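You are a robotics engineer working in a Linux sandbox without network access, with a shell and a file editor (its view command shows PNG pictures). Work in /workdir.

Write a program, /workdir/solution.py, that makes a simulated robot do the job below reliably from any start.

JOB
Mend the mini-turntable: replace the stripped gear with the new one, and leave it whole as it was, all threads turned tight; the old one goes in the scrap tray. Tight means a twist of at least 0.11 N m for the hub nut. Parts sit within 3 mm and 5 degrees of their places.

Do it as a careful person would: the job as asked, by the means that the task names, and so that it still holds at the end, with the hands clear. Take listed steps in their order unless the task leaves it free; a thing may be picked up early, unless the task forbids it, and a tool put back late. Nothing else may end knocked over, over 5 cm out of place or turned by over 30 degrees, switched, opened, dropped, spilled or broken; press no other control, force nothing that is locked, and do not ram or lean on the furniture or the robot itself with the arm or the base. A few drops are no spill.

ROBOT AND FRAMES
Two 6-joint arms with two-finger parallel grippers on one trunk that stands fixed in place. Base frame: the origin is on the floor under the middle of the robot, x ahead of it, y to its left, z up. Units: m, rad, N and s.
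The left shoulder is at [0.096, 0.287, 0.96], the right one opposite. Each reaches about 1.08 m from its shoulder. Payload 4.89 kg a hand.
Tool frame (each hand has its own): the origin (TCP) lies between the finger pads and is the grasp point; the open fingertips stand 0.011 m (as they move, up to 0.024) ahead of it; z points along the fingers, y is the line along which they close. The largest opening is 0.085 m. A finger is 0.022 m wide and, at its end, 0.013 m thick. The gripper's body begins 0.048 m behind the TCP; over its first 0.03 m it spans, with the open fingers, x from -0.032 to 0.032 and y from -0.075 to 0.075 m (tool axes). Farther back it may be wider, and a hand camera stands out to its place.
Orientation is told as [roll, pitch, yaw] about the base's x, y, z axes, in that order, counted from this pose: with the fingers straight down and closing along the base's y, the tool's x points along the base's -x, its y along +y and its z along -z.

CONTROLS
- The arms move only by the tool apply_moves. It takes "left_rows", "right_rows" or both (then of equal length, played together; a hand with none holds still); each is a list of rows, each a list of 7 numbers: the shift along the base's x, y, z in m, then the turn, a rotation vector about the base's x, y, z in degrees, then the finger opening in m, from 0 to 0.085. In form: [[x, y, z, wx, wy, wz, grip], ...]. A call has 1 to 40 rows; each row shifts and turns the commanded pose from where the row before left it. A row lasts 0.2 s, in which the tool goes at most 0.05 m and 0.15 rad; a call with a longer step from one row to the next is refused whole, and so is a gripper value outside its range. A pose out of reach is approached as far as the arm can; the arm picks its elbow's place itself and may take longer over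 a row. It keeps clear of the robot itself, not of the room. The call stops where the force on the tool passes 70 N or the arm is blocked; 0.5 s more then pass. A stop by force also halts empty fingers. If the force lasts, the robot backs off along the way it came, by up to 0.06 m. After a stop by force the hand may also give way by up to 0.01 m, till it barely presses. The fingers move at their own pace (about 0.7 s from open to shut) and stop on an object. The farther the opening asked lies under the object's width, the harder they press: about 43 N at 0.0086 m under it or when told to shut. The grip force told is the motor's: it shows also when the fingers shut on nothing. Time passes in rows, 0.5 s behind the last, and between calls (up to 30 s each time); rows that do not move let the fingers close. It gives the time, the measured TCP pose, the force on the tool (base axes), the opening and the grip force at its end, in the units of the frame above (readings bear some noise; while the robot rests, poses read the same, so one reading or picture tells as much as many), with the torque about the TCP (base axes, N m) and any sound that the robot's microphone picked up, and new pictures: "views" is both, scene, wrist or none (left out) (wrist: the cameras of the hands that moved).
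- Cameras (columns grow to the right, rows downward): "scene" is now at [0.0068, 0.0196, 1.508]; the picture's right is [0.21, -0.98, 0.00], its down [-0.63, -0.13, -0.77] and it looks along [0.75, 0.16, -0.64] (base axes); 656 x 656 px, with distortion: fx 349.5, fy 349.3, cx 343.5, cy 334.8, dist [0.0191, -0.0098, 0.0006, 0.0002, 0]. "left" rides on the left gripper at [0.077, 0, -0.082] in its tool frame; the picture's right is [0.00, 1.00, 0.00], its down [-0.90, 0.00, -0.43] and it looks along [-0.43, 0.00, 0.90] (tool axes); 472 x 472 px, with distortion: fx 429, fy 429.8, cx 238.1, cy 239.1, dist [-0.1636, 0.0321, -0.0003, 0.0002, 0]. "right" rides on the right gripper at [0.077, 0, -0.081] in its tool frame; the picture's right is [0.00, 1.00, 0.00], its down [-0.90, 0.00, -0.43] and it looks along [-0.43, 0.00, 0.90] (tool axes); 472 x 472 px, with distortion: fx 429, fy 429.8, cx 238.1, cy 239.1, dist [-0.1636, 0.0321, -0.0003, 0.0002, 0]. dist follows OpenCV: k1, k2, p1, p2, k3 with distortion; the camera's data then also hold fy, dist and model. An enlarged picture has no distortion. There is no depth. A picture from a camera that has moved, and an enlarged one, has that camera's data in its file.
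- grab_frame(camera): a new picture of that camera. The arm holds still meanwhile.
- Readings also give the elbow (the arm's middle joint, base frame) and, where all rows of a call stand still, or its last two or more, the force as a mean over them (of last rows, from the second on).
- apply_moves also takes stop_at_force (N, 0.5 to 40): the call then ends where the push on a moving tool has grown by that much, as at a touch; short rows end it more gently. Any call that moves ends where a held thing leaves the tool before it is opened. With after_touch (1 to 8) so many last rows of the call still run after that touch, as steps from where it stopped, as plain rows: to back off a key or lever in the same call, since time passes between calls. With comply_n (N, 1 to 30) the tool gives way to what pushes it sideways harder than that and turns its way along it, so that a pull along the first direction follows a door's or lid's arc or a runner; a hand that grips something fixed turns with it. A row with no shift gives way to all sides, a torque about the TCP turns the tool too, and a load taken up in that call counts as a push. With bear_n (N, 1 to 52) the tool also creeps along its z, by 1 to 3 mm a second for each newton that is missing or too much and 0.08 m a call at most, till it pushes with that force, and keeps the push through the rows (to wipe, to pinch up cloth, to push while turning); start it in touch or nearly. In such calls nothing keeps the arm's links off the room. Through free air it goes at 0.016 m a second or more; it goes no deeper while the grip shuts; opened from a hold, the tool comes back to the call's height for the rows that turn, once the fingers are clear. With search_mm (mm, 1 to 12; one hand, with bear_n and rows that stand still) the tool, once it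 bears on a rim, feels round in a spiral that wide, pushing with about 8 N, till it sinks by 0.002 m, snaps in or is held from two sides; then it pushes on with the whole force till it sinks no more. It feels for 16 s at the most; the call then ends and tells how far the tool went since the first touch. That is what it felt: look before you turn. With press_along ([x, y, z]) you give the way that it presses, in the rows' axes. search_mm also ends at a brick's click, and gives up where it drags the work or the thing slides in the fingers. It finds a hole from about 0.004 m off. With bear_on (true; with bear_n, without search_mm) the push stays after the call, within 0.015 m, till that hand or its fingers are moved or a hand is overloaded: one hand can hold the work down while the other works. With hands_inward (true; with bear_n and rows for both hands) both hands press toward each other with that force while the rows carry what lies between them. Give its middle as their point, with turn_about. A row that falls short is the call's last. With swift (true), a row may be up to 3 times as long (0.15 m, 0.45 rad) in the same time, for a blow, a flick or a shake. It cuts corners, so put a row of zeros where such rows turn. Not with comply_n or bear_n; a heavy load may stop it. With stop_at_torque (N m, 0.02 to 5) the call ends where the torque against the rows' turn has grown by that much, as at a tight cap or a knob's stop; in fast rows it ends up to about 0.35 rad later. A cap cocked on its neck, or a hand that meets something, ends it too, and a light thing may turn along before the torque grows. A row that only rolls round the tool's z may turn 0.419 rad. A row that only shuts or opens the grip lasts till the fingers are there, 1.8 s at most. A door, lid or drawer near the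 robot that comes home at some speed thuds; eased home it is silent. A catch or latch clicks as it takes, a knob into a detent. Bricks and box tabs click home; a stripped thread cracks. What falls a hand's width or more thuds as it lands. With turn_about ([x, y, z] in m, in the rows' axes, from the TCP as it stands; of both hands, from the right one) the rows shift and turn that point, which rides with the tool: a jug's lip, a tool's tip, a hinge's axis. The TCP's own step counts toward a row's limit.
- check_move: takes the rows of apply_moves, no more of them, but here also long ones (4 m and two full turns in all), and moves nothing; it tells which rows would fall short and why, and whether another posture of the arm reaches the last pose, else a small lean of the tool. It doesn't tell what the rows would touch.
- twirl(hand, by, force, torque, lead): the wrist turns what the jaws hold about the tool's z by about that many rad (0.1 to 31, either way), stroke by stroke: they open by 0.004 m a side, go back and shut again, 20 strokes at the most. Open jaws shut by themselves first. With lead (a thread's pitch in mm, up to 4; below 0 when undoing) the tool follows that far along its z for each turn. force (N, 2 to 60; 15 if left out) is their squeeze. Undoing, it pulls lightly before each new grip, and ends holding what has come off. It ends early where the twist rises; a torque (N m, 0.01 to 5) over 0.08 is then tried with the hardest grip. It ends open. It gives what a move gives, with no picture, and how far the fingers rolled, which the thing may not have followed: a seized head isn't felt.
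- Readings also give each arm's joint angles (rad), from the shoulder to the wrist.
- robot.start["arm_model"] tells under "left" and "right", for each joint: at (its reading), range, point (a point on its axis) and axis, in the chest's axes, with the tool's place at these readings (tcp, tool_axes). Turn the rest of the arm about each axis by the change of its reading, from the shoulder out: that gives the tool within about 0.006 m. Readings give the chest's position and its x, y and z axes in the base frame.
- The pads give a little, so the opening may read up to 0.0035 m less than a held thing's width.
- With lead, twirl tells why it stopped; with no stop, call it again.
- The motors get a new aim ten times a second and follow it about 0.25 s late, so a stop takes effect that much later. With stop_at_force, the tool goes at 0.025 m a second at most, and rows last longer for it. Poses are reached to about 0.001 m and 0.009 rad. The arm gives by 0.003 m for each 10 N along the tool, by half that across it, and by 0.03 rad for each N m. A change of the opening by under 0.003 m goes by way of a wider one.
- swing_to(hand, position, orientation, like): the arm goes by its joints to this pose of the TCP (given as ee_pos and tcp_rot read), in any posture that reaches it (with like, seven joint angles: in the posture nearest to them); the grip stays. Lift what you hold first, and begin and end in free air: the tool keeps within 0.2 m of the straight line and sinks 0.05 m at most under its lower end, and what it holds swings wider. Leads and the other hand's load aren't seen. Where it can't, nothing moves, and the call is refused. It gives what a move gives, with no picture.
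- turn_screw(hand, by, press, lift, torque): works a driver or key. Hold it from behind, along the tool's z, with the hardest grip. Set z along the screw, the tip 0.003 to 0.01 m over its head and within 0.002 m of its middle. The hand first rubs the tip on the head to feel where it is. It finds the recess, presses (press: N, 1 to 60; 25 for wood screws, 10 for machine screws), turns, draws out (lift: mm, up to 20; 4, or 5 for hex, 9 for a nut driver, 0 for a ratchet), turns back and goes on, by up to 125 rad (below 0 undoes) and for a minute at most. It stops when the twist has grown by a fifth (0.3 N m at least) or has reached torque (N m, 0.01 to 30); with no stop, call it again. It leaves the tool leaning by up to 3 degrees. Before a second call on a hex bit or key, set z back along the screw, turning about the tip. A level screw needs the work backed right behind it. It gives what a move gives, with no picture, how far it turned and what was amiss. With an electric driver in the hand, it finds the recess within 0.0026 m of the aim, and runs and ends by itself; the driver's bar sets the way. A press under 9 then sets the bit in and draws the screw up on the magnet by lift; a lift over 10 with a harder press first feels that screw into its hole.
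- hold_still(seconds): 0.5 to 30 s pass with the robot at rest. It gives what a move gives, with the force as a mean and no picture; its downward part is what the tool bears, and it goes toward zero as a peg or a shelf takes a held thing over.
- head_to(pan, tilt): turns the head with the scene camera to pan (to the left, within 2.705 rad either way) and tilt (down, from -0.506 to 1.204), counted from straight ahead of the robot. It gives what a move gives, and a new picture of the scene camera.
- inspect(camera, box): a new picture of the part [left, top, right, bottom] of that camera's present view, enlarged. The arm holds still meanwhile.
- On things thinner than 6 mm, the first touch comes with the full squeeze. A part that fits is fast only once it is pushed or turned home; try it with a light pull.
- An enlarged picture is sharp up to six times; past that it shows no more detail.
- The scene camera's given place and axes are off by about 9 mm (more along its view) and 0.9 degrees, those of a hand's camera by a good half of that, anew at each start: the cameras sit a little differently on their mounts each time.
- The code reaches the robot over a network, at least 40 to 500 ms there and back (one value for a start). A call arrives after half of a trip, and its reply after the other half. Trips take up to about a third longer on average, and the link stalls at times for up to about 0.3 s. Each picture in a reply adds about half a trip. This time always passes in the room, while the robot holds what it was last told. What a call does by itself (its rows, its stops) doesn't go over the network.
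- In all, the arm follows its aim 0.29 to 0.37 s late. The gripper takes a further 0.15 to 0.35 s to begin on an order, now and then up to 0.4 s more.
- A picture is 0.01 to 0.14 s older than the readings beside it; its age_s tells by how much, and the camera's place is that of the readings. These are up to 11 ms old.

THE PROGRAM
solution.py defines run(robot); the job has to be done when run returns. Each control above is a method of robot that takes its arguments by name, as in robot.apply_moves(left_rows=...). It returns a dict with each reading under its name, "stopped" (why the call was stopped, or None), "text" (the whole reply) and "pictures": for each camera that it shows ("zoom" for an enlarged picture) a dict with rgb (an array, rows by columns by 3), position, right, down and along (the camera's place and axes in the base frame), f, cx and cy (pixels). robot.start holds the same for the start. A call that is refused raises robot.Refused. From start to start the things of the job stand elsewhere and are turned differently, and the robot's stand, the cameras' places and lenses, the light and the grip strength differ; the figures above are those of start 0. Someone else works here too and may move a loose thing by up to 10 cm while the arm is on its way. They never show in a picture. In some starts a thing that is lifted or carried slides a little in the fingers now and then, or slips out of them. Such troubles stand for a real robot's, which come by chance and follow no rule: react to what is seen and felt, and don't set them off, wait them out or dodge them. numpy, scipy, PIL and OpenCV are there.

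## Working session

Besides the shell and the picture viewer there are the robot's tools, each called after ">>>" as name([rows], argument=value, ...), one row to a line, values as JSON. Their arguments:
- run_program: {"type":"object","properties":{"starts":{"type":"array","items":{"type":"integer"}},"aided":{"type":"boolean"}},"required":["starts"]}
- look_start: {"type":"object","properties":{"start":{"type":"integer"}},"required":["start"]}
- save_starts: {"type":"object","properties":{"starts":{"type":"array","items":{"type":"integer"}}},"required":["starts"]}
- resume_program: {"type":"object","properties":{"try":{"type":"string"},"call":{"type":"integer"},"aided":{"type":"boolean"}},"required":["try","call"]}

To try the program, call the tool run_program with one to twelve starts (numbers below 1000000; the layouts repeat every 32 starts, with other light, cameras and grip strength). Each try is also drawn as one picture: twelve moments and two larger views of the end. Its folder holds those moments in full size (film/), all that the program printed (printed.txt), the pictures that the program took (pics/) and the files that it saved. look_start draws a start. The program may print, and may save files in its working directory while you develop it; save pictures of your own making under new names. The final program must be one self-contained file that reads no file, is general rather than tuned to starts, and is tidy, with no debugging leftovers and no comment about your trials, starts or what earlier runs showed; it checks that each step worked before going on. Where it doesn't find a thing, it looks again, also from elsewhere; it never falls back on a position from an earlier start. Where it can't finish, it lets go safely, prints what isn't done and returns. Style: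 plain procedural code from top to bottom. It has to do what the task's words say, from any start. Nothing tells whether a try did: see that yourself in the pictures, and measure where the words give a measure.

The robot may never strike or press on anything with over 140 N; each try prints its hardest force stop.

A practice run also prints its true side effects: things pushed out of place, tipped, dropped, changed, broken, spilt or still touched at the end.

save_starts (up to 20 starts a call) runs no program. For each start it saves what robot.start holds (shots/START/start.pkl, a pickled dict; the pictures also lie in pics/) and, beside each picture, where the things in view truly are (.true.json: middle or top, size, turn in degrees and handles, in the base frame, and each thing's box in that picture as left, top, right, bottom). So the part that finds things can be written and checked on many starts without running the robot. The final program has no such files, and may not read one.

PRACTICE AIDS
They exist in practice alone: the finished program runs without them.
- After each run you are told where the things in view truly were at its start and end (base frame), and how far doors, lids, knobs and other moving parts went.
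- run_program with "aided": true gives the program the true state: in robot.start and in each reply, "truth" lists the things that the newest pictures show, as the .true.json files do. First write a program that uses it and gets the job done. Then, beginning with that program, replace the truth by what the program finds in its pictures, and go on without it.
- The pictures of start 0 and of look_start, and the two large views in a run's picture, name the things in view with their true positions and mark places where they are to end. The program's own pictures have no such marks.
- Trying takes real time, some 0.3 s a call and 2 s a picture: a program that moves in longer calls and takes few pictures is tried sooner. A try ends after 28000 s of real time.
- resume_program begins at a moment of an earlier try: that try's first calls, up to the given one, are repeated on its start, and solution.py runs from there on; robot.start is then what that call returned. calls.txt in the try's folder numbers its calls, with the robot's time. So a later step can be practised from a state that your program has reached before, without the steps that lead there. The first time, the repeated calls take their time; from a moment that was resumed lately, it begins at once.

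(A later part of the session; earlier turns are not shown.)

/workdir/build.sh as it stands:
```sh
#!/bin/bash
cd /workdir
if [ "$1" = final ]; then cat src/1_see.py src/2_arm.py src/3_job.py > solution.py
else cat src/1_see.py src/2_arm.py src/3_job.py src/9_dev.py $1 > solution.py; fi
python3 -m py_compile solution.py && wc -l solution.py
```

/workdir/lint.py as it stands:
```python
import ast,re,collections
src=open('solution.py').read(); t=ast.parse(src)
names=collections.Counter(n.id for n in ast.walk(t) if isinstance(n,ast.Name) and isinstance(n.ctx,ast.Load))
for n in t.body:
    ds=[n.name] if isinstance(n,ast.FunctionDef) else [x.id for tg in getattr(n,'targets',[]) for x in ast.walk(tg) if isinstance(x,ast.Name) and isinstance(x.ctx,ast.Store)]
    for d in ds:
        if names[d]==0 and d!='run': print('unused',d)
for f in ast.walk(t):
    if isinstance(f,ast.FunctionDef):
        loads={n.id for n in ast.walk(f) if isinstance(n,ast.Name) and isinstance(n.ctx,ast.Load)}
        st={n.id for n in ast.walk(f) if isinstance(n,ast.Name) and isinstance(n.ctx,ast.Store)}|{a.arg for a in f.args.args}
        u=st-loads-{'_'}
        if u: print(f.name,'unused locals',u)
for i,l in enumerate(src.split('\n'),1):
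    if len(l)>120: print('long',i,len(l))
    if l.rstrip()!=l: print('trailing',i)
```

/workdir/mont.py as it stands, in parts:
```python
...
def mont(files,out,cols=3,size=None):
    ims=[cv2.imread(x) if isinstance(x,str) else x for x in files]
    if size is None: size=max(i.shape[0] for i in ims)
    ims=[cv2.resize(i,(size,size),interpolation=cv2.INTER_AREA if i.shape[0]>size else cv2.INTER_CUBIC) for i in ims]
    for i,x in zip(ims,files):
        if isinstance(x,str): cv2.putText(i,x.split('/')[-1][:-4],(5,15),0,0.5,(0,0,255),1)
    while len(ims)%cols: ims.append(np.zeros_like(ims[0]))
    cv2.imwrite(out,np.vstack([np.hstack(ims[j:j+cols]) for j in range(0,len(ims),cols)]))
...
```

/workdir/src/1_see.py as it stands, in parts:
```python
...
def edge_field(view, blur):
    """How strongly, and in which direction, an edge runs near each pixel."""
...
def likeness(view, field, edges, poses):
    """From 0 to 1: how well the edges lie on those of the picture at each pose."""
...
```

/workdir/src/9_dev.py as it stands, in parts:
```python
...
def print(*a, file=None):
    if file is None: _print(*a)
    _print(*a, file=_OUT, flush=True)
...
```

```bash
cd /workdir && sed -n 900,1260p solution.py
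```

```text
def top_of(name):
    return SHAPES[name]["edges"][:, 2].max()


def shows_neck(views, nut):
    near = grid(nut, x=(0.001, 0.0005), y=(0.001, 0.0005))
    return np.median([likeness(view, edge_field(view, 0.8), NUT_NECK, near).max() for view in views]) > 0.55


def match_lost(job, views, name, centre):
    """The pose of a part that may lie in any way near a place, or None."""
    shape = dict(SHAPES[name], colour=job["colours"].get(name, SHAPES[name]["colour"]))
    step = max(0.003, radius_of(shape) / 8)
    places = grid(centre, x=(0.12, step), y=(0.12, step), z=(0.048, step))
    pose, score = match_fallen(views, shape, places, (0, TOPPLED))
    if name in TOPPLING:
        outline = outline_fit(views, [silhouette(view, shape) for view in views], shape, pose[None])[0]
        if score < (NUT_STANDS if name == "nut" else LIKELY) or outline < 0.6:
            pose, score = match_fallen(views, shape, places, TOPPLING[name])
            score *= score > 0.72
    if name == "nut" and tilt_of(pose) < TOPPLED and shows_neck(views, pose):
        pose = pose @ offset(z=top_of(name), pitch=np.pi)
    points = transform(pose, part_points(name))
    hovers = min(gaps(points, solids_round(job, job["level"])).min(), points[:, 2].min() - job["level"])
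    return pose if score >= LIKELY and hovers < 0.008 else None


def search_lost(job, name):
    """Look for a part from three sides: round the place where it was lost, then all over the bench."""
    use_hand(job, job["main"])
    set_grip(job, WIDE_OPEN)
    lost_at, frame = job["lost at"], job["things"]["frame"]
    places = [frame @ offset(x, y) for x in (-0.4, -0.2, 0, 0.2, 0.4) for y in (-0.1, 0.12)]
    places = [lost_at] + sorted(places, key=lambda place: apart(place, lost_at))
    for turn_all, near in [(turn, place) for turn in (0, 0.6) for place in places]:
        centre = offset(*near[:2, 3], job["level"] + 0.035)
        views = [look_at(job, centre, turn + turn_all, lean, 0.27) for turn, lean in SEARCH_VIEWS]
        views = [view for view in views if view]
        pose = match_lost(job, views, name, centre) if len(views) > 1 else None
        if pose is None:
            continue
        if tilt_of(pose) > TOPPLED:
            heading = np.arctan2(-pose[1, 2], -pose[0, 2])
            pose = offset(*pose[:3, 3], yaw=heading) @ offset(pitch=-tilt_of(pose))
        elif not SHAPES[name]["period"]:
            pose = pose @ offset(yaw=yaw_of(lost_at) - yaw_of(pose))
        if lies_flat(job, pose) or on_spindle(job, pose):
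            pose = offset(*pose[:3, 3], yaw=yaw_of(pose))
        job["things"][name] = pose
        return
    raise RuntimeError(f"the {name} is lost")


def forget(job, name):
    job["lost at"] = job["things"].pop(name)


def confirm(job, name, view):
    """Bring a thing's pose up to date from a view; a thing that is not there is forgotten."""
    expected, shape = job["things"][name], SHAPES[name]
    if on_spindle(job, expected):
        if name != "platter":
            check_axis(job, view)
        pose, score = match_on_spindle(job, view, name, yaw_of(expected))
    else:
        pose, score = match_near(unhidden(job, view, name, expected), shape, expected, 0.006, np.pi / 6)
    if score < (FAINT if on_spindle(job, pose) else NUT_STANDS if name == "nut" else SURE):
        forget(job, name)
        raise RuntimeError(f"the {name} is not where it was expected")
    if shape["period"]:
        turned = yaw_of(pose) - yaw_of(expected)
        pose = pose @ offset(yaw=wrapped(turned, shape["period"]) - turned)
    if name in TOPPLING and job["hand"] == job["main"]:
        job["colours"].setdefault(name, colour_at(view, shape, pose))
    job["things"][name] = pose


def check_hold(job, view):
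    """Measure how the held part sits in the fingers. Gives whether it sits as it was taken."""
    shape, tool, hold = SHAPES[job["held"]], hand_pose(job), job["hold"]
    pose, score = match_near(view, shape, tool @ hold, 0.002, 0)
    pads = tool @ offset(z=-0.015)
    slides = grid(pads, x=(0.014, 0.0008), z=(0.01, 0.001), pitch=(0.5, 0.05)) @ np.linalg.inv(pads) @ tool @ hold
    slid = ranked(view, open_edges(view, shape, tool @ hold), slides, 1.5)[0]
    slid = fit([view], shape, slid, [0.002, 0.002, 0.002, 0.05, 0.05, 0], (3, 2, 2))[0]
    if quality(view, shape, slid) > max(score + 0.15, LIKELY):
        job["hold"] = np.linalg.inv(tool) @ slid
        return False
    if score < LIKELY:
        return False
    job["hold"] = np.linalg.inv(tool) @ pose
    return apart(pose, tool @ hold) < 0.0015


def check_axis(job, view):
    """Measure the spindle's place anew, since the base has some play in its frame."""
    things, name = job["things"], job["held"]
    guide = "platter" if "platter" in things and on_spindle(job, things["platter"]) else "base"
    held = [transform(hand_pose(job) @ job["hold"], corners) for corners in SHAPES[name]["solids"]] if name else []
    view = covered(unhidden(job, view, guide, things[guide]), held)
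    pose, score = match_near(view, SHAPES[guide], things[guide], 0.003)
    if score > 0.55 and name != "platter":
        things["base"][:2, 3] = pose[:2, 3]


# ---------------------------------------------------------------------------
# Choosing grips and places
# ---------------------------------------------------------------------------

STACK = ("nut", "platter", "ring", "bridge", "old gear")
ALL_ROUND = np.radians(sorted(range(-150, 181, 30), key=abs))
LEANS = (0, 0.2, -0.2, 0.4, 0.6, 0.75)  # of the hand, its camera going up
LEAN_LIMITS = (-0.45, 0.8)  # past these the camera or the wrist comes too near the bench

# width: between the pads. opening: to come down with. height: of the TCP over the part's foot.
# headings: of the hand on the part. fits: the turns at which the part fits its seat.
# tries: turns to try, in degrees, where it does not go down. spot: where on the board it is best laid.
GEAR_GRIP = dict(width=0.020, opening=0.040, height=0.036, headings=np.radians(range(30, 360, 60)),
                 fits=np.radians([0, 60, -60, 120, -120, 180]), tries=[0, 3, -3, 6, -6], spot=(0, -0.13))
GRIPS = {
    "nut": dict(width=0.024, opening=0.040, height=0.026, headings=ALL_ROUND, fits=ALL_ROUND,
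                tries=[0, 0], spot=(-0.2, 0.095)),
    "platter": dict(width=0.040, opening=0.060, height=0.030, headings=ALL_ROUND, fits=GEAR_GRIP["fits"],
                    tries=sorted(range(-28, 33, 4), key=abs), spot=(-0.25, -0.08)),
    "ring": dict(width=0.054, opening=0.068, height=0.021, headings=ALL_ROUND, fits=ALL_ROUND,
                 tries=[0, 0], spot=(-0.27, 0.045)),
    "bridge": dict(width=0.054, opening=0.068, height=0.021, headings=(0, np.pi), fits=(0, np.pi),
                   tries=[0, 1, -1, 2, -2], spot=(-0.163, 0.025)),
    "old gear": GEAR_GRIP,
    "new gear": GEAR_GRIP,
}


def gaps(points, solids):
    """How far each point is from the nearest of some upright solids."""
    nearest = np.full(len(points), np.inf)
    for corners in solids:
        outline = cv2.convexHull(np.float32(corners[:, :2]))[:, 0]
        sides = np.roll(outline, -1, axis=0) - outline
        outward = sides[:, ::-1] * [1, -1] / (np.linalg.norm(sides, axis=1, keepdims=True) + 1e-9)
        beside = (points[:, :2] @ outward.T - (outline * outward).sum(axis=1)).max(axis=1)
        nearest = np.minimum(nearest, np.maximum(beside, points[:, 2] - corners[:, 2].max()))
    return nearest


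def hand_points(opening):
    """Points all through the hand, in its own frame."""
    points = []
    for corners in finger_solids(opening) + HAND_BODY:
        bounds = zip(corners.min(axis=0), corners.max(axis=0))
        spans = [np.linspace(low, high, min(14, int((high - low) / 0.012) + 2)) for low, high in bounds]
        points.append(np.stack(np.meshgrid(*spans), axis=-1).reshape(-1, 3))
    return np.vstack(points)


def part_points(name):
    """Points all through a part, in its own frame."""
    outside = np.vstack([SHAPES[name]["edges"][::2, :3], *SHAPES[name]["solids"]])
    return np.vstack([outside, outside[::3] * [0.6, 0.6, 1], outside[::6] * [0.25, 0.25, 1]])


def in_tray(job, name, pose):
    if "tray" not in job["things"]:
        return False
    points = transform(np.linalg.inv(job["things"]["tray"]) @ pose, part_points(name))
    return points[:, 2].min() < 0.012 and gaps(points - [0, 0, 1], SHAPES["tray"]["solids"][:1]).max() < 0


def opening_for(name, part):
    """The opening to come down with; it must pass the whole of a toppled gear."""
    return 0.062 if tilt_of(part) > TOPPLED else GRIPS[name]["opening"]


def room_at(job, name, part, tool):
    """The room that the open hand has at a pose, when the part lies at its own."""
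    points = transform(tool, hand_points(opening_for(name, part)))
    ground = transform(part, part_points(name))[:, 2].min()
    if points[:, 2].min() < min(ground, job["level"]) - 0.001:
        return -1.0
    return gaps(points, solids_round(job, ground + 0.002, name)).min()


def can_work_at(job, hand, tool):
    return can_reach(job, hand, tool, above(tool, 0.03), hover_over(job, tool))


def free_spots(job, name):
    """Poses on the board with room for a part, the best first."""
    frame = job["things"]["frame"]
    spots = grid(offset(*GRIPS[name]["spot"]), x=(0.5, 0.02), y=(0.3, 0.02))
    spots = spots[np.argsort(np.linalg.norm(spots[:, :2, 3] - GRIPS[name]["spot"], axis=1))]
    footprint = part_points(name) * [1, 1, 0]
    others = solids_round(job, job["level"], name) + job["blocked"]
    found = []
    for spot in spots:
        points = transform(spot, footprint)
        if gaps(points - [0, 0, 1], [solid(BOARD_OUTLINE, 0, 0)]).max() < -0.008:
            if gaps(transform(frame, points), others).min() > 0.016:
                found.append(frame @ spot)
        if len(found) == 16:
            break
    return found


def goals_for(job, name, destination):
    """The poses at which a part may end on the spindle, in the tray or on the board, the best first."""
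    things = job["things"]
    if destination == "spindle":
        seat = offset(*things["base"][:3, 3], yaw=yaw_of(job["homes"][name]))
        return [seat @ offset(z=SEATS[name] + PILOT * (name == "nut"), yaw=turn) for turn in GRIPS[name]["fits"]]
    if destination == "tray":
        return [things["tray"] @ offset(z=TRAY_FLOOR, yaw=turn) for turn in ALL_ROUND]
    turns = GRIPS[name]["fits"] if name == "bridge" else ALL_ROUND
    return [spot @ offset(yaw=turn) for spot in free_spots(job, name) for turn in turns]


def resting(name, hold, goal):
    """The held part's pose at a goal. Where the hand cannot lean so far, it is tilted, and rights itself."""
    tool = goal @ np.linalg.inv(hold)
    lean = np.arctan2(-tool[2, 0], tool[2, 2])
    tool = tool @ offset(pitch=np.clip(lean, *LEAN_LIMITS) - lean)
    points = np.vstack([hand_points(GRIPS[name]["width"]), transform(hold, part_points(name))])
    return raised(tool @ hold, goal[2, 3] - transform(tool, points)[:, 2].min())


def choose_goal(job, hand, name, hold, goals, start):
    """The pose to which the hand can bring a part that it holds so, or None.

    Of the goals at the best place, the one that asks the least turn from the hand's start is taken.
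    """
    places = [tuple(goal[:2, 3].round(4)) for goal in goals]
    turns = [0 if on_spindle(job, goal) else abs(wrapped(yaw_of(goal) - yaw_of(start) - yaw_of(hold)))
             for goal in goals]
    for index in np.lexsort((turns, [places.index(place) for place in places])):
        goal = goals[index] if on_spindle(job, goals[index]) else resting(name, hold, goals[index])
        tool = goal @ np.linalg.inv(hold)
        if can_work_at(job, hand, tool) and room_at(job, name, goal, tool) > 0.003:
            return goal
    return None


def standing_grips(name, leans):
    """Poses of the hand on a standing part, each with its cost. The fingertips go equally deep in all."""
    grip = GRIPS[name]
    for lean in leans:
        height = grip["height"] - 0.024 + 0.012 * np.cos(lean) + 0.011 * abs(np.sin(lean))
        for heading in grip["headings"]:
            yield offset(z=height, yaw=heading) @ offset(pitch=lean) @ offset(z=0.012), 2 * abs(lean)


def toppled_grips(name, part):
    """Poses of the hand on a toppled part, with the pads level; the cost is the tilt that the part keeps.

    Fingers that lean over a gear's disc take the hub nearer its end.
    """
    width = GRIPS[name]["width"]
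    ground = transform(part, part_points(name))[:, 2].min()
    overhang = max(0, radius_of(SHAPES[name]) - width / 2)
    for heading, way in ((0, 1), (np.pi, -1)):
        for pitch in (-0.5, -0.25, 0, 0.25, 0.5, 0.75):
            lean = pitch + way * tilt_of(part)
            past_end = overhang * np.tan(np.clip(abs(lean) - np.pi / 2, 0, 1.3)) - 0.006
            pose = offset(z=top_of(name) + past_end, yaw=heading) @ offset(pitch=lean) @ offset(z=0.012)
            lowest = transform(part @ pose, np.vstack(finger_solids(width)))[:, 2].min()
            back = max(0, ground + 0.002 - lowest) / np.cos(pitch)
            if past_end < 0.005:
                yield pose @ offset(z=back), 4 * max(0.5, abs(lean - np.clip(lean, *LEAN_LIMITS)))


def choose_grip(job, name, destination):
    """The hand, and its pose in the part's frame, that brings a part to a destination, or None.

    Work on the spindle is done upright with the main hand. Far places are reached by
    leaning the hand about the line of its pads, so that the part stays level.
    """
    part = job["things"][name]
    upright = destination == "spindle" or on_spindle(job, part)
    grips = toppled_grips(name, part) if tilt_of(part) > TOPPLED else standing_grips(name, [0] if upright else LEANS)
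    options = []
    for pose, cost in grips:
        tool = part @ pose
        room = room_at(job, name, part, tool)
        if room < (0.003 if destination == "spindle" else -0.002):
            continue
        misses = sum(np.linalg.norm(step_between(tool, miss) * [1, 1, 1, 0.04, 0.04, 0.04]) < 0.01
                     for miss in job["misses"])
        cost += tilt_of(tool) + 2 * abs(tool[2, 1]) + misses + 60 * max(0, 0.012 - room) + 600 * max(0, 0.003 - room)
        for hand in [job["main"]] if upright else HANDS:
            twist = abs(wrapped(yaw_of(tool) - bearing(job, hand, part)))
            options.append((cost + 0.2 * twist + 1.5 * (hand != job["main"]), hand, pose))
    goals = goals_for(job, name, destination)
    for _, hand, pose in sorted(options, key=lambda option: option[0]):
        if can_work_at(job, hand, part @ pose):
            if choose_goal(job, hand, name, np.linalg.inv(pose), goals, part @ pose) is not None:
                return hand, pose
    return None


# ---------------------------------------------------------------------------
# Taking, carrying and laying down
# ---------------------------------------------------------------------------

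TOUCH = 4.0  # N
OVER_BOARD, OVER_THINGS, BESIDE_THINGS = 0.025, 0.015, 0.018  # the room kept round a carried part


def lies_askew(job, part):
    return not lies_flat(job, part) and not on_spindle(job, part)


def missed(job, name, why):
    """Note a grip that failed; the part is to be looked for afresh."""
    job["misses"].append(hand_pose(job))
    forget(job, name)
    raise RuntimeError(why)


def come_down_on(job, name, grip):
    """Bring the open fingers round a part. One that lies askew is less well known, so they go deeper."""
    job["grip"] = opening_for(name, job["things"][name])
    travel_to(job, hover_over(job, job["things"][name] @ grip))
    deeper = 0.003 * lies_askew(job, job["things"][name])
    if not deeper:
        confirm(job, name, look(job))
    tool = job["things"][name] @ grip
    go_to(job, above(tool, 0.03))
    if feel_to(job, above(tool, -deeper), TOUCH) > 0.0035 + deeper:
        missed(job, name, "the fingers met something on their way down")
    if not deeper and apart(tool, hand_pose(job)) > 0.0008:
        go_to(job, offset(*(tool - job["aim"])[:2, 3]) @ job["aim"])


def shut_on(job, name, grip):
    """Shut the fingers on a part and note how it sits in them."""
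    set_grip(job, 0)
    if not holding(job, name):
        missed(job, name, "the fingers did not get hold of it")
    part = job["things"].pop(name)
    if on_spindle(job, part):
        job["homes"].setdefault(name, part)
    job["held"], job["hold"], job["toppled"] = name, np.linalg.inv(grip), tilt_of(part) > TOPPLED
    job["hold"][[0, 2], 3] = (np.linalg.inv(hand_pose(job)) @ part)[[0, 2], 3]


def carrying_rise(job, tool):
    """How much higher than at this pose the hand must be to carry its part clear of everything."""
    points = np.vstack([hand_points(GRIPS[job["held"]]["width"]), transform(job["hold"], part_points(job["held"]))])
    points = transform(tool, points)
    rise = job["level"] + OVER_BOARD - points[:, 2].min()
    for corners in solids_round(job, job["level"]):
        near = gaps(points - [0, 0, 1], [corners]) < BESIDE_THINGS
        if near.any():
            rise = max(rise, corners[:, 2].max() + OVER_THINGS - points[near, 2].min())
    return rise


def lift(job):
    """Lift the held part off the spindle, or off whatever it lies on."""
    rise = carrying_rise(job, job["aim"])
    if rise > 0.003 and feel_to(job, raised(job["aim"], rise), 12) > 0.005:
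        raise RuntimeError("it is held down")
```

```bash
cd /workdir && sed -n 1260,1600p solution.py; grep -n "toppled else" src/*.py
```

```text
        raise RuntimeError("it is held down")


def carry_over(job, tool):
    """Carry the held part to above a pose of the hand, low, so that it cannot fall far."""
    for leg in legs_to(job, raised(tool, carrying_rise(job, tool))):
        way = [job["aim"]] + way_to(job, leg, 0.015)
        least = np.array([pose[2, 3] + carrying_rise(job, pose) for pose in way])
        rows_apart = abs(np.arange(len(way)) - np.arange(len(way))[:, None])
        heights = (least - 0.025 * rows_apart).max(axis=1)
        way = [raised(pose, height - pose[2, 3]) for pose, height in zip(way, heights)]
        stopped = follow(job, way_to(job, way[0], 0.025) + way[1:])
        if stopped:
            raise RuntimeError(stopped)


def release(job):
    """Open the fingers and note the part where the hand has put it."""
    name, part = job["held"], hand_pose(job) @ job["hold"]
    height = part[2, 3] if on_spindle(job, part) else job["level"] + TRAY_FLOOR * in_tray(job, name, part)
    job["things"][name] = offset(*part[:2, 3], height, yaw=yaw_of(part))
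    job["held"] = None
    set_grip(job, GRIPS[name]["opening"])


def seat_part(job, seat):
    """Slide the held part down the spindle. Where it sticks, feel round in a spiral, then try it turned."""
    grip = np.linalg.inv(job["hold"])
    height = (seat @ grip)[2, 3]
    over = job["level"] + SPINDLE_TIP + 0.005 - seat[2, 3]
    for turn in np.radians(GRIPS[job["held"]]["tries"]):
        go_to(job, seat @ offset(z=over, yaw=turn) @ grip, 0.001)
        if feel_to(job, seat @ offset(z=-0.002, yaw=turn) @ grip, TOUCH, 0.002) == 0:
            return
        while hand_pose(job)[2, 3] > height + 0.002:
            before = hand_pose(job)[2, 3]
            follow(job, [job["aim"]], bear_n=8, search_mm=3)
            job["aim"] = hand_pose(job)
            if job["aim"][2, 3] > before - 0.0015:
                break
            seat = offset(*(job["aim"] @ job["hold"] - seat)[:2, 3]) @ seat
        else:
            return
        over = job["aim"][2, 3] - height + 0.005
        go_to(job, seat @ offset(z=over, yaw=turn) @ grip)
    raise RuntimeError("it does not go down to its seat")


def set_down(job, goal):
    """Lower the held part until it stands on the board or in the tray."""
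    short = feel_to(job, raised(goal, -0.002) @ np.linalg.inv(job["hold"]), TOUCH, 0.003)
    if short > 0.015:
        job["blocked"].append(transform(goal, SHAPES[job["held"]]["solids"][0]))
        raise RuntimeError("something is in its way")


def lay(job, destination):
    """Bring the held part to the spindle, the tray or the board, let go and look at it.

    A part that was found toppled may settle in any way, so it is to be looked for afresh.
    """
    name = job["held"]
    lift(job)
    goals = goals_for(job, name, destination)
    goal = choose_goal(job, job["hand"], name, job["hold"], goals, hand_pose(job))
    if goal is None:
        raise RuntimeError(f"it cannot be brought to the {destination}")
    carry_over(job, goal @ np.linalg.inv(job["hold"]))
    if destination == "spindle":
        view = look(job)
        if not check_hold(job, view):
            raise RuntimeError("it has slid in the fingers")
        check_axis(job, view)
        seat_part(job, offset(*(job["things"]["base"] - goal)[:2, 3]) @ goal)
    else:
        set_down(job, goal)
    release(job)
    back_away(job)
    if job["toppled"]:
        forget(job, name)
        return
    view = look(job)
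    confirm(job, name, view)
    if destination == "tray":
        confirm(job, "tray", view)


def let_go(job):
    """After a mishap: lay a held part on the board, open the fingers and lift the hand."""
    try:
        if job["held"]:
            lay(job, "board")
    except RuntimeError as trouble:
        print("While laying it on the board:", trouble)
        if job["held"]:
            feel_to(job, raised(job["aim"], job["level"] - job["aim"][2, 3]), TOUCH)
            release(job)
    set_grip(job, max(0.04, min(WIDE_OPEN, reading(job, "grip_width") + 0.012)))
    back_away(job)


def lies_at(job, name, part, destination):
    if destination == "spindle":
        return on_spindle(job, part) and part[2, 3] < job["level"] + SEATS[name] + PILOT * (name == "nut") + 0.0025
    if destination == "tray":
        return in_tray(job, name, part)
    return lies_flat(job, part)


def pick_up(job, name, destination):
    """Take a part. Gives where this grip can bring it: the destination, or else the board."""
    part = job["things"][name]
    choice = None if lies_askew(job, part) else choose_grip(job, name, destination)
    if choice is None:
        destination, choice = "board", choose_grip(job, name, "board")
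    if choice is None:
        missed(job, name, "no hand can get at it")
    hand, grip = choice
    use_hand(job, hand)
    if hand not in job["calibrated"] and lies_flat(job, part):
        job["things"][name] = calibrate(job, SHAPES[name], part, 0.015)
    come_down_on(job, name, grip)
    shut_on(job, name, grip)
    return destination


def locate(job, name):
    """A part's pose. If it is not known, or the tray's is not, it is looked for."""
    if "tray" not in job["things"]:
        search(job, ["tray"], job["lost at"])
    if name not in job["things"]:
        search_lost(job, name)
    return job["things"][name]


def carry(job, name, destination):
    """Bring a part to the spindle, the tray or the board, and see that it is there."""
    for _ in range(15):
        if not job["held"] and lies_at(job, name, locate(job, name), destination):
            return
        try:
            lay(job, destination if job["held"] else pick_up(job, name, destination))
        except RuntimeError as trouble:
            print(f"{name}: {trouble}; trying again")
            let_go(job)
    raise RuntimeError(f"the {name} could not be brought to the {destination}")


# ---------------------------------------------------------------------------
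# The hub nut
# ---------------------------------------------------------------------------

PITCH = 0.001
TIGHT = 0.16  # N m, safely over the 0.11 asked for


def reach_nut(job):
    """Bring the main hand's open fingers round the nut on the spindle."""
    use_hand(job, job["main"])
    nut = job["things"]["nut"]
    come_down_on(job, "nut", offset(z=GRIPS["nut"]["height"], yaw=bearing(job, job["hand"], nut) - yaw_of(nut)))


def turn_nut(job, by, rise, **options):
    """Twirl the nut, which stands so far over its seat. Gives why that stopped and the nut's travel."""
    nut = job["things"]["nut"]
    height = job["level"] + SEATS["nut"] + np.clip(rise, 0, PILOT) + GRIPS["nut"]["height"]
    go_to(job, offset(*nut[:2, 3], height, yaw=bearing(job, job["hand"], nut)), 0.0015)
    lead = float(1000 * PITCH * np.sign(by))
    reply = command(job, "twirl", hand=job["hand"], by=by, force=30, lead=lead, **options)
    job["grip"], job["aim"] = GRIPS["nut"]["opening"], hand_pose(job)
    return str(reply["stopped"]), abs(reply["fingers rolled"]) * PITCH / (2 * np.pi)


def screw_off(job):
    """Undo the hub nut until it comes off its thread; it is then held."""
    reach_nut(job)
    rise, grip = 0.0, offset(z=GRIPS["nut"]["height"])
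    for _ in range(6):
        why, travel = turn_nut(job, -14, rise)
        rise += travel
        if "come off" in why:
            job["things"]["nut"] = hand_pose(job) @ np.linalg.inv(grip)
            shut_on(job, "nut", grip)
            return
    raise RuntimeError("it does not come off")


def screw_on(job):
    """Screw the hub nut down until its twist rises. Gives whether it is then tight and down on the platter."""
    reach_nut(job)
    rise, tight = PILOT, False
    for _ in range(6):
        why, travel = turn_nut(job, 14, rise, torque=TIGHT)
        rise, tight = rise - travel, "torque asked for" in why
        if tight:
            break
    back_away(job)
    confirm(job, "nut", look(job))
    return tight and job["things"]["nut"][2, 3] < job["level"] + SEATS["nut"] + 0.002


def undo_nut(job):
    for _ in range(4):
        nut = locate(job, "nut")
        try:
            if on_spindle(job, nut):
                screw_off(job)
            return
        except RuntimeError as trouble:
            print(f"nut: {trouble}; trying again")
            let_go(job)
    raise RuntimeError("the hub nut could not be undone")


def fasten_nut(job):
    for _ in range(4):
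        carry(job, "nut", "spindle")
        try:
            if screw_on(job):
                return
            print("nut: it did not get tight on the platter; starting it afresh")
            screw_off(job)
        except RuntimeError as trouble:
            print(f"nut: {trouble}; trying again")
            let_go(job)
    raise RuntimeError("the hub nut could not be tightened")


# ---------------------------------------------------------------------------
# The job
# ---------------------------------------------------------------------------


def new_job(robot):
    chest = offset(*robot.start["chest position"])
    chest[:3, :3] = np.array(robot.start["chest axes"]).T
    job = {
        "robot": robot, "readings": dict(robot.start), "arms": robot.start["arm_model"], "chest": chest,
        "main": None,           # the hand that works on the turntable
        "tray hand": None,      # the hand that laid the old gear in the tray
        "hand": None,           # the hand at work,
        "aim": None,            # the pose that it was last sent to,
        "grip": None,           # the opening last asked of it,
        "held": None,           # the name of the part in it,
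        "hold": None,           # that part's pose in the hand's frame,
        "toppled": False,       # and whether that part was found toppled
        "cameras": {},          # each hand's camera in the hand's frame
        "calibrated": [],       # the hands for which that has been measured
        "level": BENCH_HEIGHT,  # of the board's top
        "things": {},           # their poses as last seen
        "colours": {},          # of the small parts in this light
        "homes": {},            # where the parts belong on the spindle
        "lost at": None,        # the last known pose of a thing that is missing
        "blocked": [],          # solids on the board where a part could not be set down
        "misses": [],           # poses of the hand at which a grip failed
    }
    for hand in HANDS:
        take_up(job, hand)
        job["cameras"][hand] = np.linalg.inv(hand_pose(job)) @ camera_pose(robot.start["pictures"][hand])
    return job


def take_apart(job):
    job["homes"]["nut"] = job["things"]["nut"]
    undo_nut(job)
    for name in ("nut", "platter", "ring", "bridge"):
        carry(job, name, "board")


def scrap_old_gear(job):
    carry(job, "old gear", "tray")
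    job["tray hand"] = job["hand"]


def put_together(job):
    """The new gear's teeth go in line with the frame, and the platter's socket follows the gear's hub."""
    things, homes = job["things"], job["homes"]
    old_turn = yaw_of(homes["old gear"])
    homes["new gear"] = offset(yaw=old_turn - wrapped(old_turn - yaw_of(things["frame"]), TOOTH))
    carry(job, "new gear", "spindle")
    homes["platter"] = homes["platter"] @ offset(yaw=wrapped(yaw_of(things["new gear"]) - old_turn, np.pi / 3))
    for name in ("bridge", "ring", "platter"):
        carry(job, name, "spindle")


def check_scrap(job):
    """See that the old gear still lies in the tray, and put it back if not."""
    use_hand(job, job["tray hand"])
    set_grip(job, WIDE_OPEN)
    view = look_at(job, job["things"]["old gear"])
    for name in ("tray", "old gear") if view else ():
        try:
            confirm(job, name, view)
        except RuntimeError as trouble:
            print(f"{name}: {trouble}; looking again")
    carry(job, "old gear", "tray")


STEPS = [
    ("finding the turntable, the new gear and the tray", survey),
    ("taking the turntable apart", take_apart),
    ("laying the stripped gear in the scrap tray", scrap_old_gear),
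    ("putting the turntable together with the new gear", put_together),
    ("tightening the hub nut", fasten_nut),
    ("a last look at the scrap tray", check_scrap),
]


def run(robot):
    job = new_job(robot)
    for number, (_, step) in enumerate(STEPS):
        try:
            step(job)
        except RuntimeError as trouble:
            print(f"Stopped: {trouble}.")
            print("Not done:", "; ".join(task for task, _ in STEPS[number:]))
            break
    else:
        print("Done: the new gear is in, the hub nut is tight and the stripped gear lies in the scrap tray.")
    for step in (let_go, park):
        try:
            step(job)
        except RuntimeError as trouble:
            print(f"While taking the hand away: {trouble}.")
src/1_see.py:498:        scores += (0.3 if toppled else 2) * np.mean([likeness(view, edge_field(view, blur), edges, poses) for view in views], axis=0)
```

```bash
cd /workdir && python3 - <<'E'
p='src/1_see.py'
s=open(p).read()
old="""        scores += (0.3 if toppled else 2) * np.mean([likeness(view, edge_field(view, blur), edges, poses) for view in views], axis=0)
"""
new="""        by_edges = np.mean([likeness(view, edge_field(view, blur), edges, poses) for view in views], axis=0)
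        scores += (0.3 if toppled else 2) * by_edges
"""
assert old in s
open(p,'w').write(s.replace(old,new))
E
./build.sh final && python3 lint.py; cp -r src src_bak4
```

```text
1585 solution.py
```

>>> run_program(starts=[1024,1025,1026,1027,1028,1029,1030,1031,1032,1033,1034,1035], aided=false)

```text
start 1024: the program ran to its end; ended at 840 s after 212 calls; force stops 0; side effects: none; picture: runs/026_start1024/film.png
truly, at the start (base frame, m): gear middle [0.873, 0.115, 0.781], turned 114.0 degrees; mini-turntable platter middle [0.796, 0.265, 0.826], turned -45.0 degrees; hub nut middle [0.796, 0.265, 0.844], turned -45.0 degrees; scrap tray top [0.99, 0.07, 0.769], turned -45.0 degrees
truly, at the end (base frame, m): mini-turntable platter middle [0.795, 0.265, 0.826], turned -45.0 degrees; hub nut middle [0.795, 0.265, 0.844], turned -101.0 degrees; stripped gear middle [0.99, 0.071, 0.785], turned 165.0 degrees; scrap tray top [0.99, 0.07, 0.769], turned -45.0 degrees
nut: it slipped out of the fingers; trying again
Done: the new gear is in, the hub nut is tight and the stripped gear lies in the scrap tray.

start 1025: the program ran to its end; ended at 924 s after 213 calls; force stops 0; side effects: none; picture: runs/026_start1025/film.png
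truly, at the start (base frame, m): gear middle [0.874, -0.085, 0.781], turned 144.0 degrees; mini-turntable platter middle [0.796, 0.124, 0.826], turned -45.0 degrees; hub nut middle [0.796, 0.124, 0.844], turned -45.0 degrees; scrap tray top [0.99, -0.071, 0.769], turned -45.0 degrees
truly, at the end (base frame, m): mini-turntable platter middle [0.795, 0.123, 0.826], turned -45.0 degrees; hub nut middle [0.795, 0.124, 0.844], turned -106.0 degrees; stripped gear middle [0.987, -0.07, 0.785], turned -135.0 degrees; scrap tray top [0.99, -0.071, 0.769], turned -45.0 degrees
Done: the new gear is in, the hub nut is tight and the stripped gear lies in the scrap tray.

start 1026: the program ran to its end; ended at 803 s after 208 calls; force stops 0; side effects: none; picture: runs/026_start1026/film.png
truly, at the start (base frame, m): gear middle [0.703, 0.116, 0.781], turned 148.0 degrees; mini-turntable platter middle [0.76, 0.23, 0.826], turned -45.0 degrees; hub nut middle [0.76, 0.23, 0.844], turned -45.0 degrees; scrap tray top [0.955, 0.035, 0.769], turned -45.0 degrees; yellow painting t-shirt middle [0.629, 0.724, 0.784]
truly, at the end (base frame, m): mini-turntable platter middle [0.759, 0.23, 0.826], turned -45.0 degrees; hub nut middle [0.76, 0.23, 0.844], turned -79.0 degrees; stripped gear middle [0.957, 0.035, 0.785], turned 75.0 degrees; scrap tray top [0.955, 0.035, 0.769], turned -45.0 degrees
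Done: the new gear is in, the hub nut is tight and the stripped gear lies in the scrap tray.

start 1027: the program ran to its end; ended at 871 s after 238 calls; force stops 0; side effects: none; picture: runs/026_start1027/film.png
truly, at the start (base frame, m): gear middle [0.767, 0.047, 0.781], turned 158.0 degrees; mini-turntable platter middle [0.831, 0.159, 0.826], turned -45.0 degrees; hub nut middle [0.831, 0.159, 0.844], turned -45.0 degrees; scrap tray top [0.907, -0.09, 0.769], turned -52.0 degrees; mini-turntable base middle [0.831, 0.159, 0.807], turned -45.0 degrees
truly, at the end (base frame, m): mini-turntable platter middle [0.831, 0.159, 0.826], turned -46.0 degrees; hub nut middle [0.831, 0.159, 0.844], turned 39.0 degrees; stripped gear middle [0.911, -0.089, 0.785], turned 99.0 degrees; scrap tray top [0.907, -0.09, 0.769], turned -52.0 degrees
platter: the platter is not where it was expected; trying again
Done: the new gear is in, the hub nut is tight and the stripped gear lies in the scrap tray.

start 1028: the program ran to its end; ended at 750 s after 178 calls; force stops 0; side effects: none; picture: runs/026_start1028/film.png
truly, at the start (base frame, m): gear middle [0.479, -0.527, 0.781], turned 170.0 degrees; mini-turntable platter middle [0.6, -0.425, 0.826], turned -90.0 degrees; hub nut middle [0.6, -0.425, 0.844], turned -90.0 degrees; scrap tray top [0.595, -0.585, 0.769], turned 10.0 degrees; mini-turntable base middle [0.6, -0.425, 0.807], turned -90.0 degrees; repair board middle [0.58, -0.425, 0.756], turned -90.0 degrees
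truly, at the end (base frame, m): mini-turntable platter middle [0.601, -0.424, 0.826], turned -91.0 degrees; hub nut middle [0.6, -0.425, 0.844], turned 171.0 degrees; stripped gear middle [0.592, -0.586, 0.785], turned -81.0 degrees; scrap tray top [0.595, -0.585, 0.769], turned 10.0 degrees; mini-turntable base middle [0.6, -0.425, 0.807], turned -90.0 degrees; repair board middle [0.58, -0.425, 0.756], turned -90.0 degrees; scrap tray middle [0.595, -0.585, 0.776], turned 10.0 degrees
Done: the new gear is in, the hub nut is tight and the stripped gear lies in the scrap tray.

start 1029: the program ran to its end; ended at 832 s after 225 calls; force stops 0; side effects: none; picture: runs/026_start1029/film.png
truly, at the start (base frame, m): gear middle [0.427, -0.433, 0.781], turned -14.0 degrees; mini-turntable platter middle [0.55, -0.425, 0.826], turned -90.0 degrees; hub nut middle [0.55, -0.425, 0.844], turned -90.0 degrees; scrap tray top [0.518, -0.622, 0.769], turned -79.0 degrees; scrap tray middle [0.518, -0.622, 0.776], turned -79.0 degrees; mini-turntable base middle [0.55, -0.425, 0.807], turned -90.0 degrees; repair board middle [0.53, -0.425, 0.756], turned -90.0 degrees
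truly, at the end (base frame, m): mini-turntable platter middle [0.549, -0.425, 0.826], turned -90.0 degrees; hub nut middle [0.55, -0.425, 0.844], turned 23.0 degrees; stripped gear middle [0.517, -0.624, 0.785], turned -79.0 degrees; scrap tray top [0.518, -0.622, 0.769], turned -79.0 degrees; mini-turntable base middle [0.55, -0.425, 0.807], turned -90.0 degrees; repair board middle [0.53, -0.425, 0.756], turned -90.0 degrees; scrap tray middle [0.518, -0.622, 0.776], turned -79.0 degrees; top tool cabinet drawer middle [0.719, 0.6, 0.872], slid to 0.0 (shut 0.0, open 0.375)
truly, parts that move: top tool cabinet drawer slides from 0 (shut) to 375 (open) mm: 0 at the start, 0 to 0 on the way, 0 at the end
new gear: the fingers met something on their way down; trying again
Done: the new gear is in, the hub nut is tight and the stripped gear lies in the scrap tray.

start 1030: the program ran to its end; ended at 817 s after 202 calls; force stops 0; side effects: none; picture: runs/026_start1030/film.png
truly, at the start (base frame, m): gear middle [0.769, -0.101, 0.781], turned -1.0 degrees; mini-turntable platter middle [0.796, 0.053, 0.826], turned -45.0 degrees; hub nut middle [0.796, 0.053, 0.844], turned -45.0 degrees; scrap tray top [0.88, -0.166, 0.769], turned -109.0 degrees; mini-turntable base middle [0.796, 0.053, 0.807], turned -45.0 degrees; scrap tray middle [0.88, -0.166, 0.776], turned -109.0 degrees; repair board middle [0.781, 0.039, 0.756], turned -45.0 degrees
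truly, at the end (base frame, m): mini-turntable platter middle [0.795, 0.053, 0.826], turned -45.0 degrees; hub nut middle [0.795, 0.053, 0.844], turned 162.0 degrees; stripped gear middle [0.879, -0.165, 0.785], turned 161.0 degrees; scrap tray top [0.88, -0.166, 0.769], turned -109.0 degrees; yellow painting t-shirt middle [0.664, 0.547, 0.784]
Done: the new gear is in, the hub nut is tight and the stripped gear lies in the scrap tray.

start 1031: the program ran to its end; ended at 854 s after 207 calls; force stops 0; side effects: none; picture: runs/026_start1031/film.png
truly, at the start (base frame, m): gear middle [0.78, -0.121, 0.781], turned -41.0 degrees; mini-turntable platter middle [0.796, 0.053, 0.826], turned -45.0 degrees; hub nut middle [0.796, 0.053, 0.844], turned -45.0 degrees; scrap tray top [0.9, -0.072, 0.769], turned 8.0 degrees; mini-turntable base middle [0.796, 0.053, 0.807], turned -45.0 degrees; repair board middle [0.781, 0.039, 0.756], turned -45.0 degrees; yellow painting t-shirt middle [0.664, 0.547, 0.784]
truly, at the end (base frame, m): mini-turntable platter middle [0.795, 0.053, 0.826], turned -46.0 degrees; hub nut middle [0.795, 0.053, 0.844], turned 156.0 degrees; stripped gear middle [0.9, -0.07, 0.785], turned -142.0 degrees; scrap tray top [0.9, -0.072, 0.769], turned 8.0 degrees; yellow painting t-shirt middle [0.664, 0.547, 0.784]
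Done: the new gear is in, the hub nut is tight and the stripped gear lies in the scrap tray.

start 1032: the program ran to its end; ended at 1001 s after 271 calls; force stops 0; side effects: none; picture: runs/026_start1032/film.png
truly, at the start (base frame, m): gear middle [0.821, -0.067, 0.781], turned -107.0 degrees; mini-turntable platter middle [0.76, 0.159, 0.826], turned -45.0 degrees; hub nut middle [0.76, 0.159, 0.844], turned -45.0 degrees; scrap tray top [0.955, -0.036, 0.769], turned -45.0 degrees; mini-turntable base middle [0.76, 0.159, 0.807], turned -45.0 degrees; repair board middle [0.746, 0.145, 0.756], turned -45.0 degrees; yellow painting t-shirt middle [0.629, 0.653, 0.784]
truly, at the end (base frame, m): mini-turntable platter middle [0.76, 0.159, 0.826], turned -44.0 degrees; hub nut middle [0.76, 0.159, 0.844], turned -6.0 degrees; stripped gear middle [0.956, -0.033, 0.785], turned 105.0 degrees; scrap tray top [0.955, -0.036, 0.769], turned -45.0 degrees
platter: it slipped out of the fingers; trying again
bridge: the fingers did not get hold of it; trying again
Done: the new gear is in, the hub nut is tight and the stripped gear lies in the scrap tray.

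start 1033: the program ran to its end; ended at 925 s after 231 calls; force stops 0; side effects: none; picture: runs/026_start1033/film.png
truly, at the start (base frame, m): gear middle [0.83, -0.18, 0.781], turned -49.0 degrees; mini-turntable platter middle [0.796, 0.053, 0.826], turned -45.0 degrees; hub nut middle [0.796, 0.053, 0.844], turned -45.0 degrees; scrap tray top [0.99, -0.142, 0.769], turned -45.0 degrees
truly, at the end (base frame, m): mini-turntable platter middle [0.795, 0.053, 0.826], turned -46.0 degrees; hub nut middle [0.795, 0.053, 0.844], turned -104.0 degrees; stripped gear middle [0.991, -0.141, 0.785], turned 75.0 degrees; scrap tray top [0.99, -0.142, 0.769], turned -45.0 degrees; yellow painting t-shirt middle [0.664, 0.547, 0.784]
Done: the new gear is in, the hub nut is tight and the stripped gear lies in the scrap tray.

start 1034: the program ran to its end; ended at 1006 s after 268 calls; force stops 0; side effects: none; picture: runs/026_start1034/film.png
truly, at the start (base frame, m): gear middle [0.839, -0.107, 0.781], turned -137.0 degrees; mini-turntable platter middle [0.796, 0.124, 0.826], turned -45.0 degrees; hub nut middle [0.796, 0.124, 0.844], turned -45.0 degrees; scrap tray top [0.99, -0.071, 0.769], turned -45.0 degrees; yellow painting t-shirt middle [0.664, 0.618, 0.784]
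truly, at the end (base frame, m): mini-turntable platter middle [0.796, 0.123, 0.826], turned -46.0 degrees; hub nut middle [0.796, 0.123, 0.844], turned 1.0 degrees; stripped gear middle [0.988, -0.069, 0.785], turned -135.0 degrees; scrap tray top [0.99, -0.071, 0.769], turned -45.0 degrees
platter: it slipped out of the fingers; trying again
bridge: it slipped out of the fingers; trying again
Done: the new gear is in, the hub nut is tight and the stripped gear lies in the scrap tray.

start 1035: the program ran to its end; ended at 817 s after 222 calls; force stops 0; side effects: none; picture: runs/026_start1035/film.png
truly, at the start (base frame, m): gear middle [0.88, 0.017, 0.781], turned 113.0 degrees; mini-turntable platter middle [0.76, 0.088, 0.826], turned -45.0 degrees; hub nut middle [0.76, 0.088, 0.844], turned -45.0 degrees; scrap tray top [0.816, -0.089, 0.769], turned -47.0 degrees; scrap tray middle [0.816, -0.089, 0.776], turned -47.0 degrees
truly, at the end (base frame, m): mini-turntable platter middle [0.76, 0.089, 0.826], turned -45.0 degrees; hub nut middle [0.76, 0.088, 0.844], turned 161.0 degrees; stripped gear middle [0.817, -0.09, 0.785], turned 43.0 degrees; scrap tray top [0.816, -0.089, 0.769], turned -47.0 degrees; yellow painting t-shirt middle [0.629, 0.583, 0.784]
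Done: the new gear is in, the hub nut is tight and the stripped gear lies in the scrap tray.
```

View /workdir/runs/026_start1027/film.png

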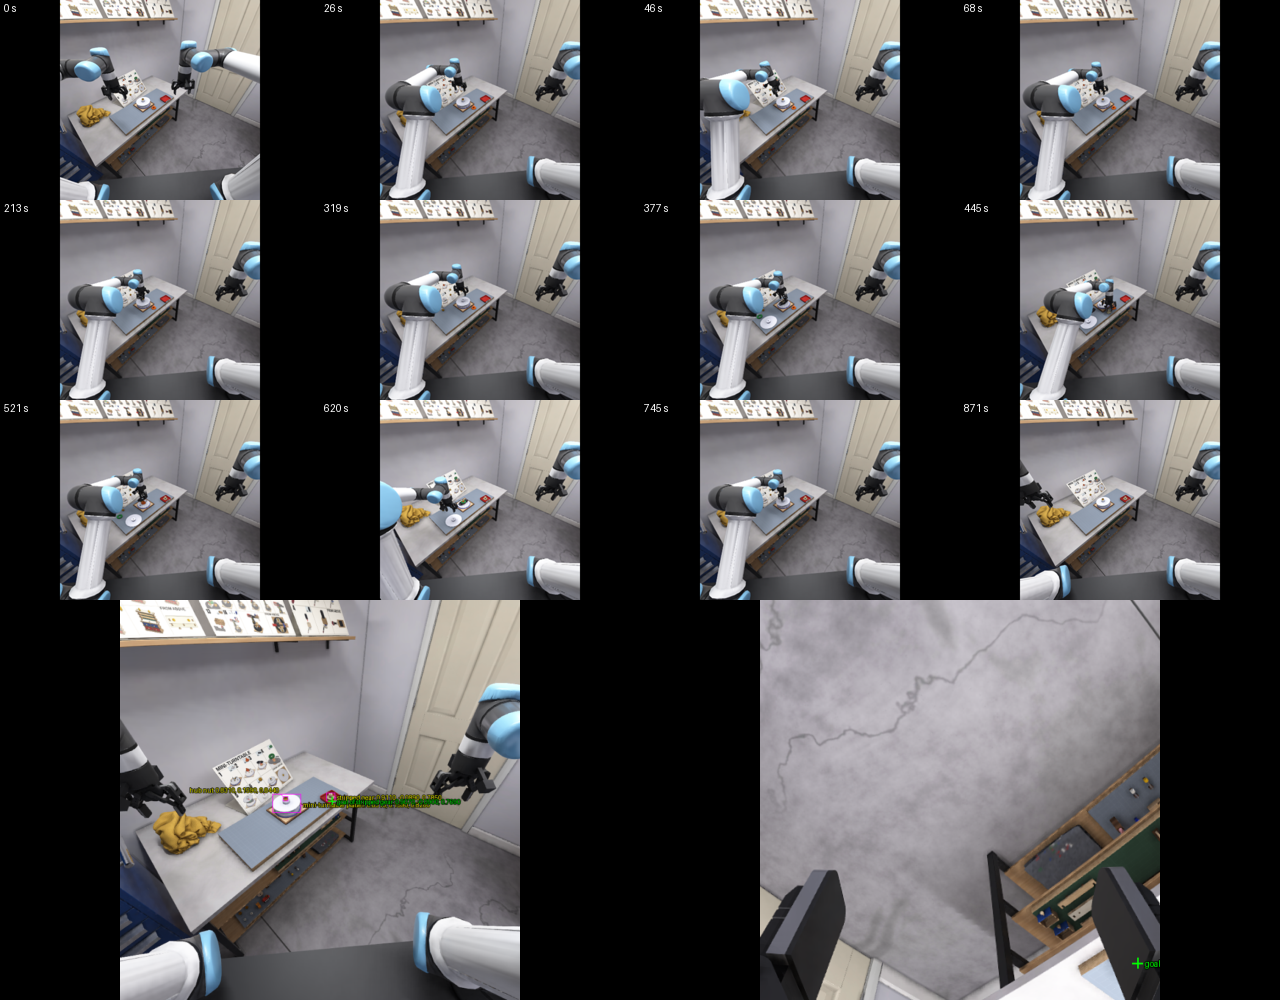

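```bash
cd /workdir; ls runs/026_start1027 runs/026_start1027/film; ls runs/026_start1027/pics | tail -8; tail -30 runs/026_start1027/calls.txt | cut -c1-260; cat mont.py
```

```text
runs/026_start1027:
calls.txt
film
film.png
pics
printed.txt
solution.py

runs/026_start1027/film:
00_0s.png
01_26s.png
02_46s.png
03_68s.png
04_213s.png
05_319s.png
06_377s.png
07_445s.png
08_521s.png
09_620s.png
10_745s.png
11_871s.png
245_left.json
245_left.png
247_left.json
247_left.png
263_left.json
263_left.png
266_left.json
266_left.png
209 661.9 s apply_moves
210 667.9 s apply_moves
211 667.9 s grab_frame
212 670.2 s apply_moves
213 671.4 s apply_moves
214 673.5 s apply_moves
215 675.0 s apply_moves
216 676.1 s apply_moves
217 677.3 s apply_moves
218 677.4 s grab_frame
219 683.0 s apply_moves
220 683.1 s grab_frame
221 684.8 s apply_moves
222 687.0 s apply_moves
223 688.1 s apply_moves
224 689.2 s apply_moves
225 744.6 s twirl
226 747.8 s apply_moves
227 802.5 s twirl
228 805.9 s apply_moves
229 856.4 s twirl
230 857.5 s apply_moves
231 858.9 s apply_moves
232 858.9 s grab_frame
233 861.0 s apply_moves
234 863.7 s apply_moves
235 863.8 s grab_frame
236 865.5 s apply_moves
237 870.1 s apply_moves
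238 871.3 s apply_moves
import cv2,sys,numpy as np
def mont(files,out,cols=3,size=None):
    ims=[cv2.imread(x) if isinstance(x,str) else x for x in files]
    if size is None: size=max(i.shape[0] for i in ims)
    ims=[cv2.resize(i,(size,size),interpolation=cv2.INTER_AREA if i.shape[0]>size else cv2.INTER_CUBIC) for i in ims]
    for i,x in zip(ims,files):
        if isinstance(x,str): cv2.putText(i,x.split('/')[-1][:-4],(5,15),0,0.5,(0,0,255),1)
    while len(ims)%cols: ims.append(np.zeros_like(ims[0]))
    cv2.imwrite(out,np.vstack([np.hstack(ims[j:j+cols]) for j in range(0,len(ims),cols)]))
if __name__=='__main__':
    mont(sys.argv[4:],sys.argv[1],int(sys.argv[2]),int(sys.argv[3]))
```

```bash
cd /workdir && python3 - <<'E'
import glob,os
from mont import mont
a=[];b=[]
for d in sorted(glob.glob('runs/026_start*')):
    p=sorted(glob.glob(d+'/pics/*.png'))
    print(d,len(p),open(d+'/printed.txt').read().strip().replace('\n',' | ')[:200])
    a.append(p[-2]);b.append(p[-1])
mont(a,'m_nut.png',4,400);mont(b,'m_tray.png',4,400)
p=sorted(glob.glob('runs/026_start1027/pics/*.png'))
mont(p[10:],'m_1027.png',8,220)
E
```

```text
runs/026_start1024 47 nut: it slipped out of the fingers; trying again | Done: the new gear is in, the hub nut is tight and the stripped gear lies in the scrap tray.
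runs/026_start1025 45 Done: the new gear is in, the hub nut is tight and the stripped gear lies in the scrap tray.
runs/026_start1026 45 Done: the new gear is in, the hub nut is tight and the stripped gear lies in the scrap tray.
runs/026_start1027 49 platter: the platter is not where it was expected; trying again | Done: the new gear is in, the hub nut is tight and the stripped gear lies in the scrap tray.
runs/026_start1028 41 Done: the new gear is in, the hub nut is tight and the stripped gear lies in the scrap tray.
runs/026_start1029 47 new gear: the fingers met something on their way down; trying again | Done: the new gear is in, the hub nut is tight and the stripped gear lies in the scrap tray.
runs/026_start1030 43 Done: the new gear is in, the hub nut is tight and the stripped gear lies in the scrap tray.
runs/026_start1031 43 Done: the new gear is in, the hub nut is tight and the stripped gear lies in the scrap tray.
runs/026_start1032 53 platter: it slipped out of the fingers; trying again | bridge: the fingers did not get hold of it; trying again | Done: the new gear is in, the hub nut is tight and the stripped gear lies in the scrap
runs/026_start1033 52 Done: the new gear is in, the hub nut is tight and the stripped gear lies in the scrap tray.
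runs/026_start1034 54 platter: it slipped out of the fingers; trying again | bridge: it slipped out of the fingers; trying again | Done: the new gear is in, the hub nut is tight and the stripped gear lies in the scrap tray
runs/026_start1035 45 Done: the new gear is in, the hub nut is tight and the stripped gear lies in the scrap tray.
```

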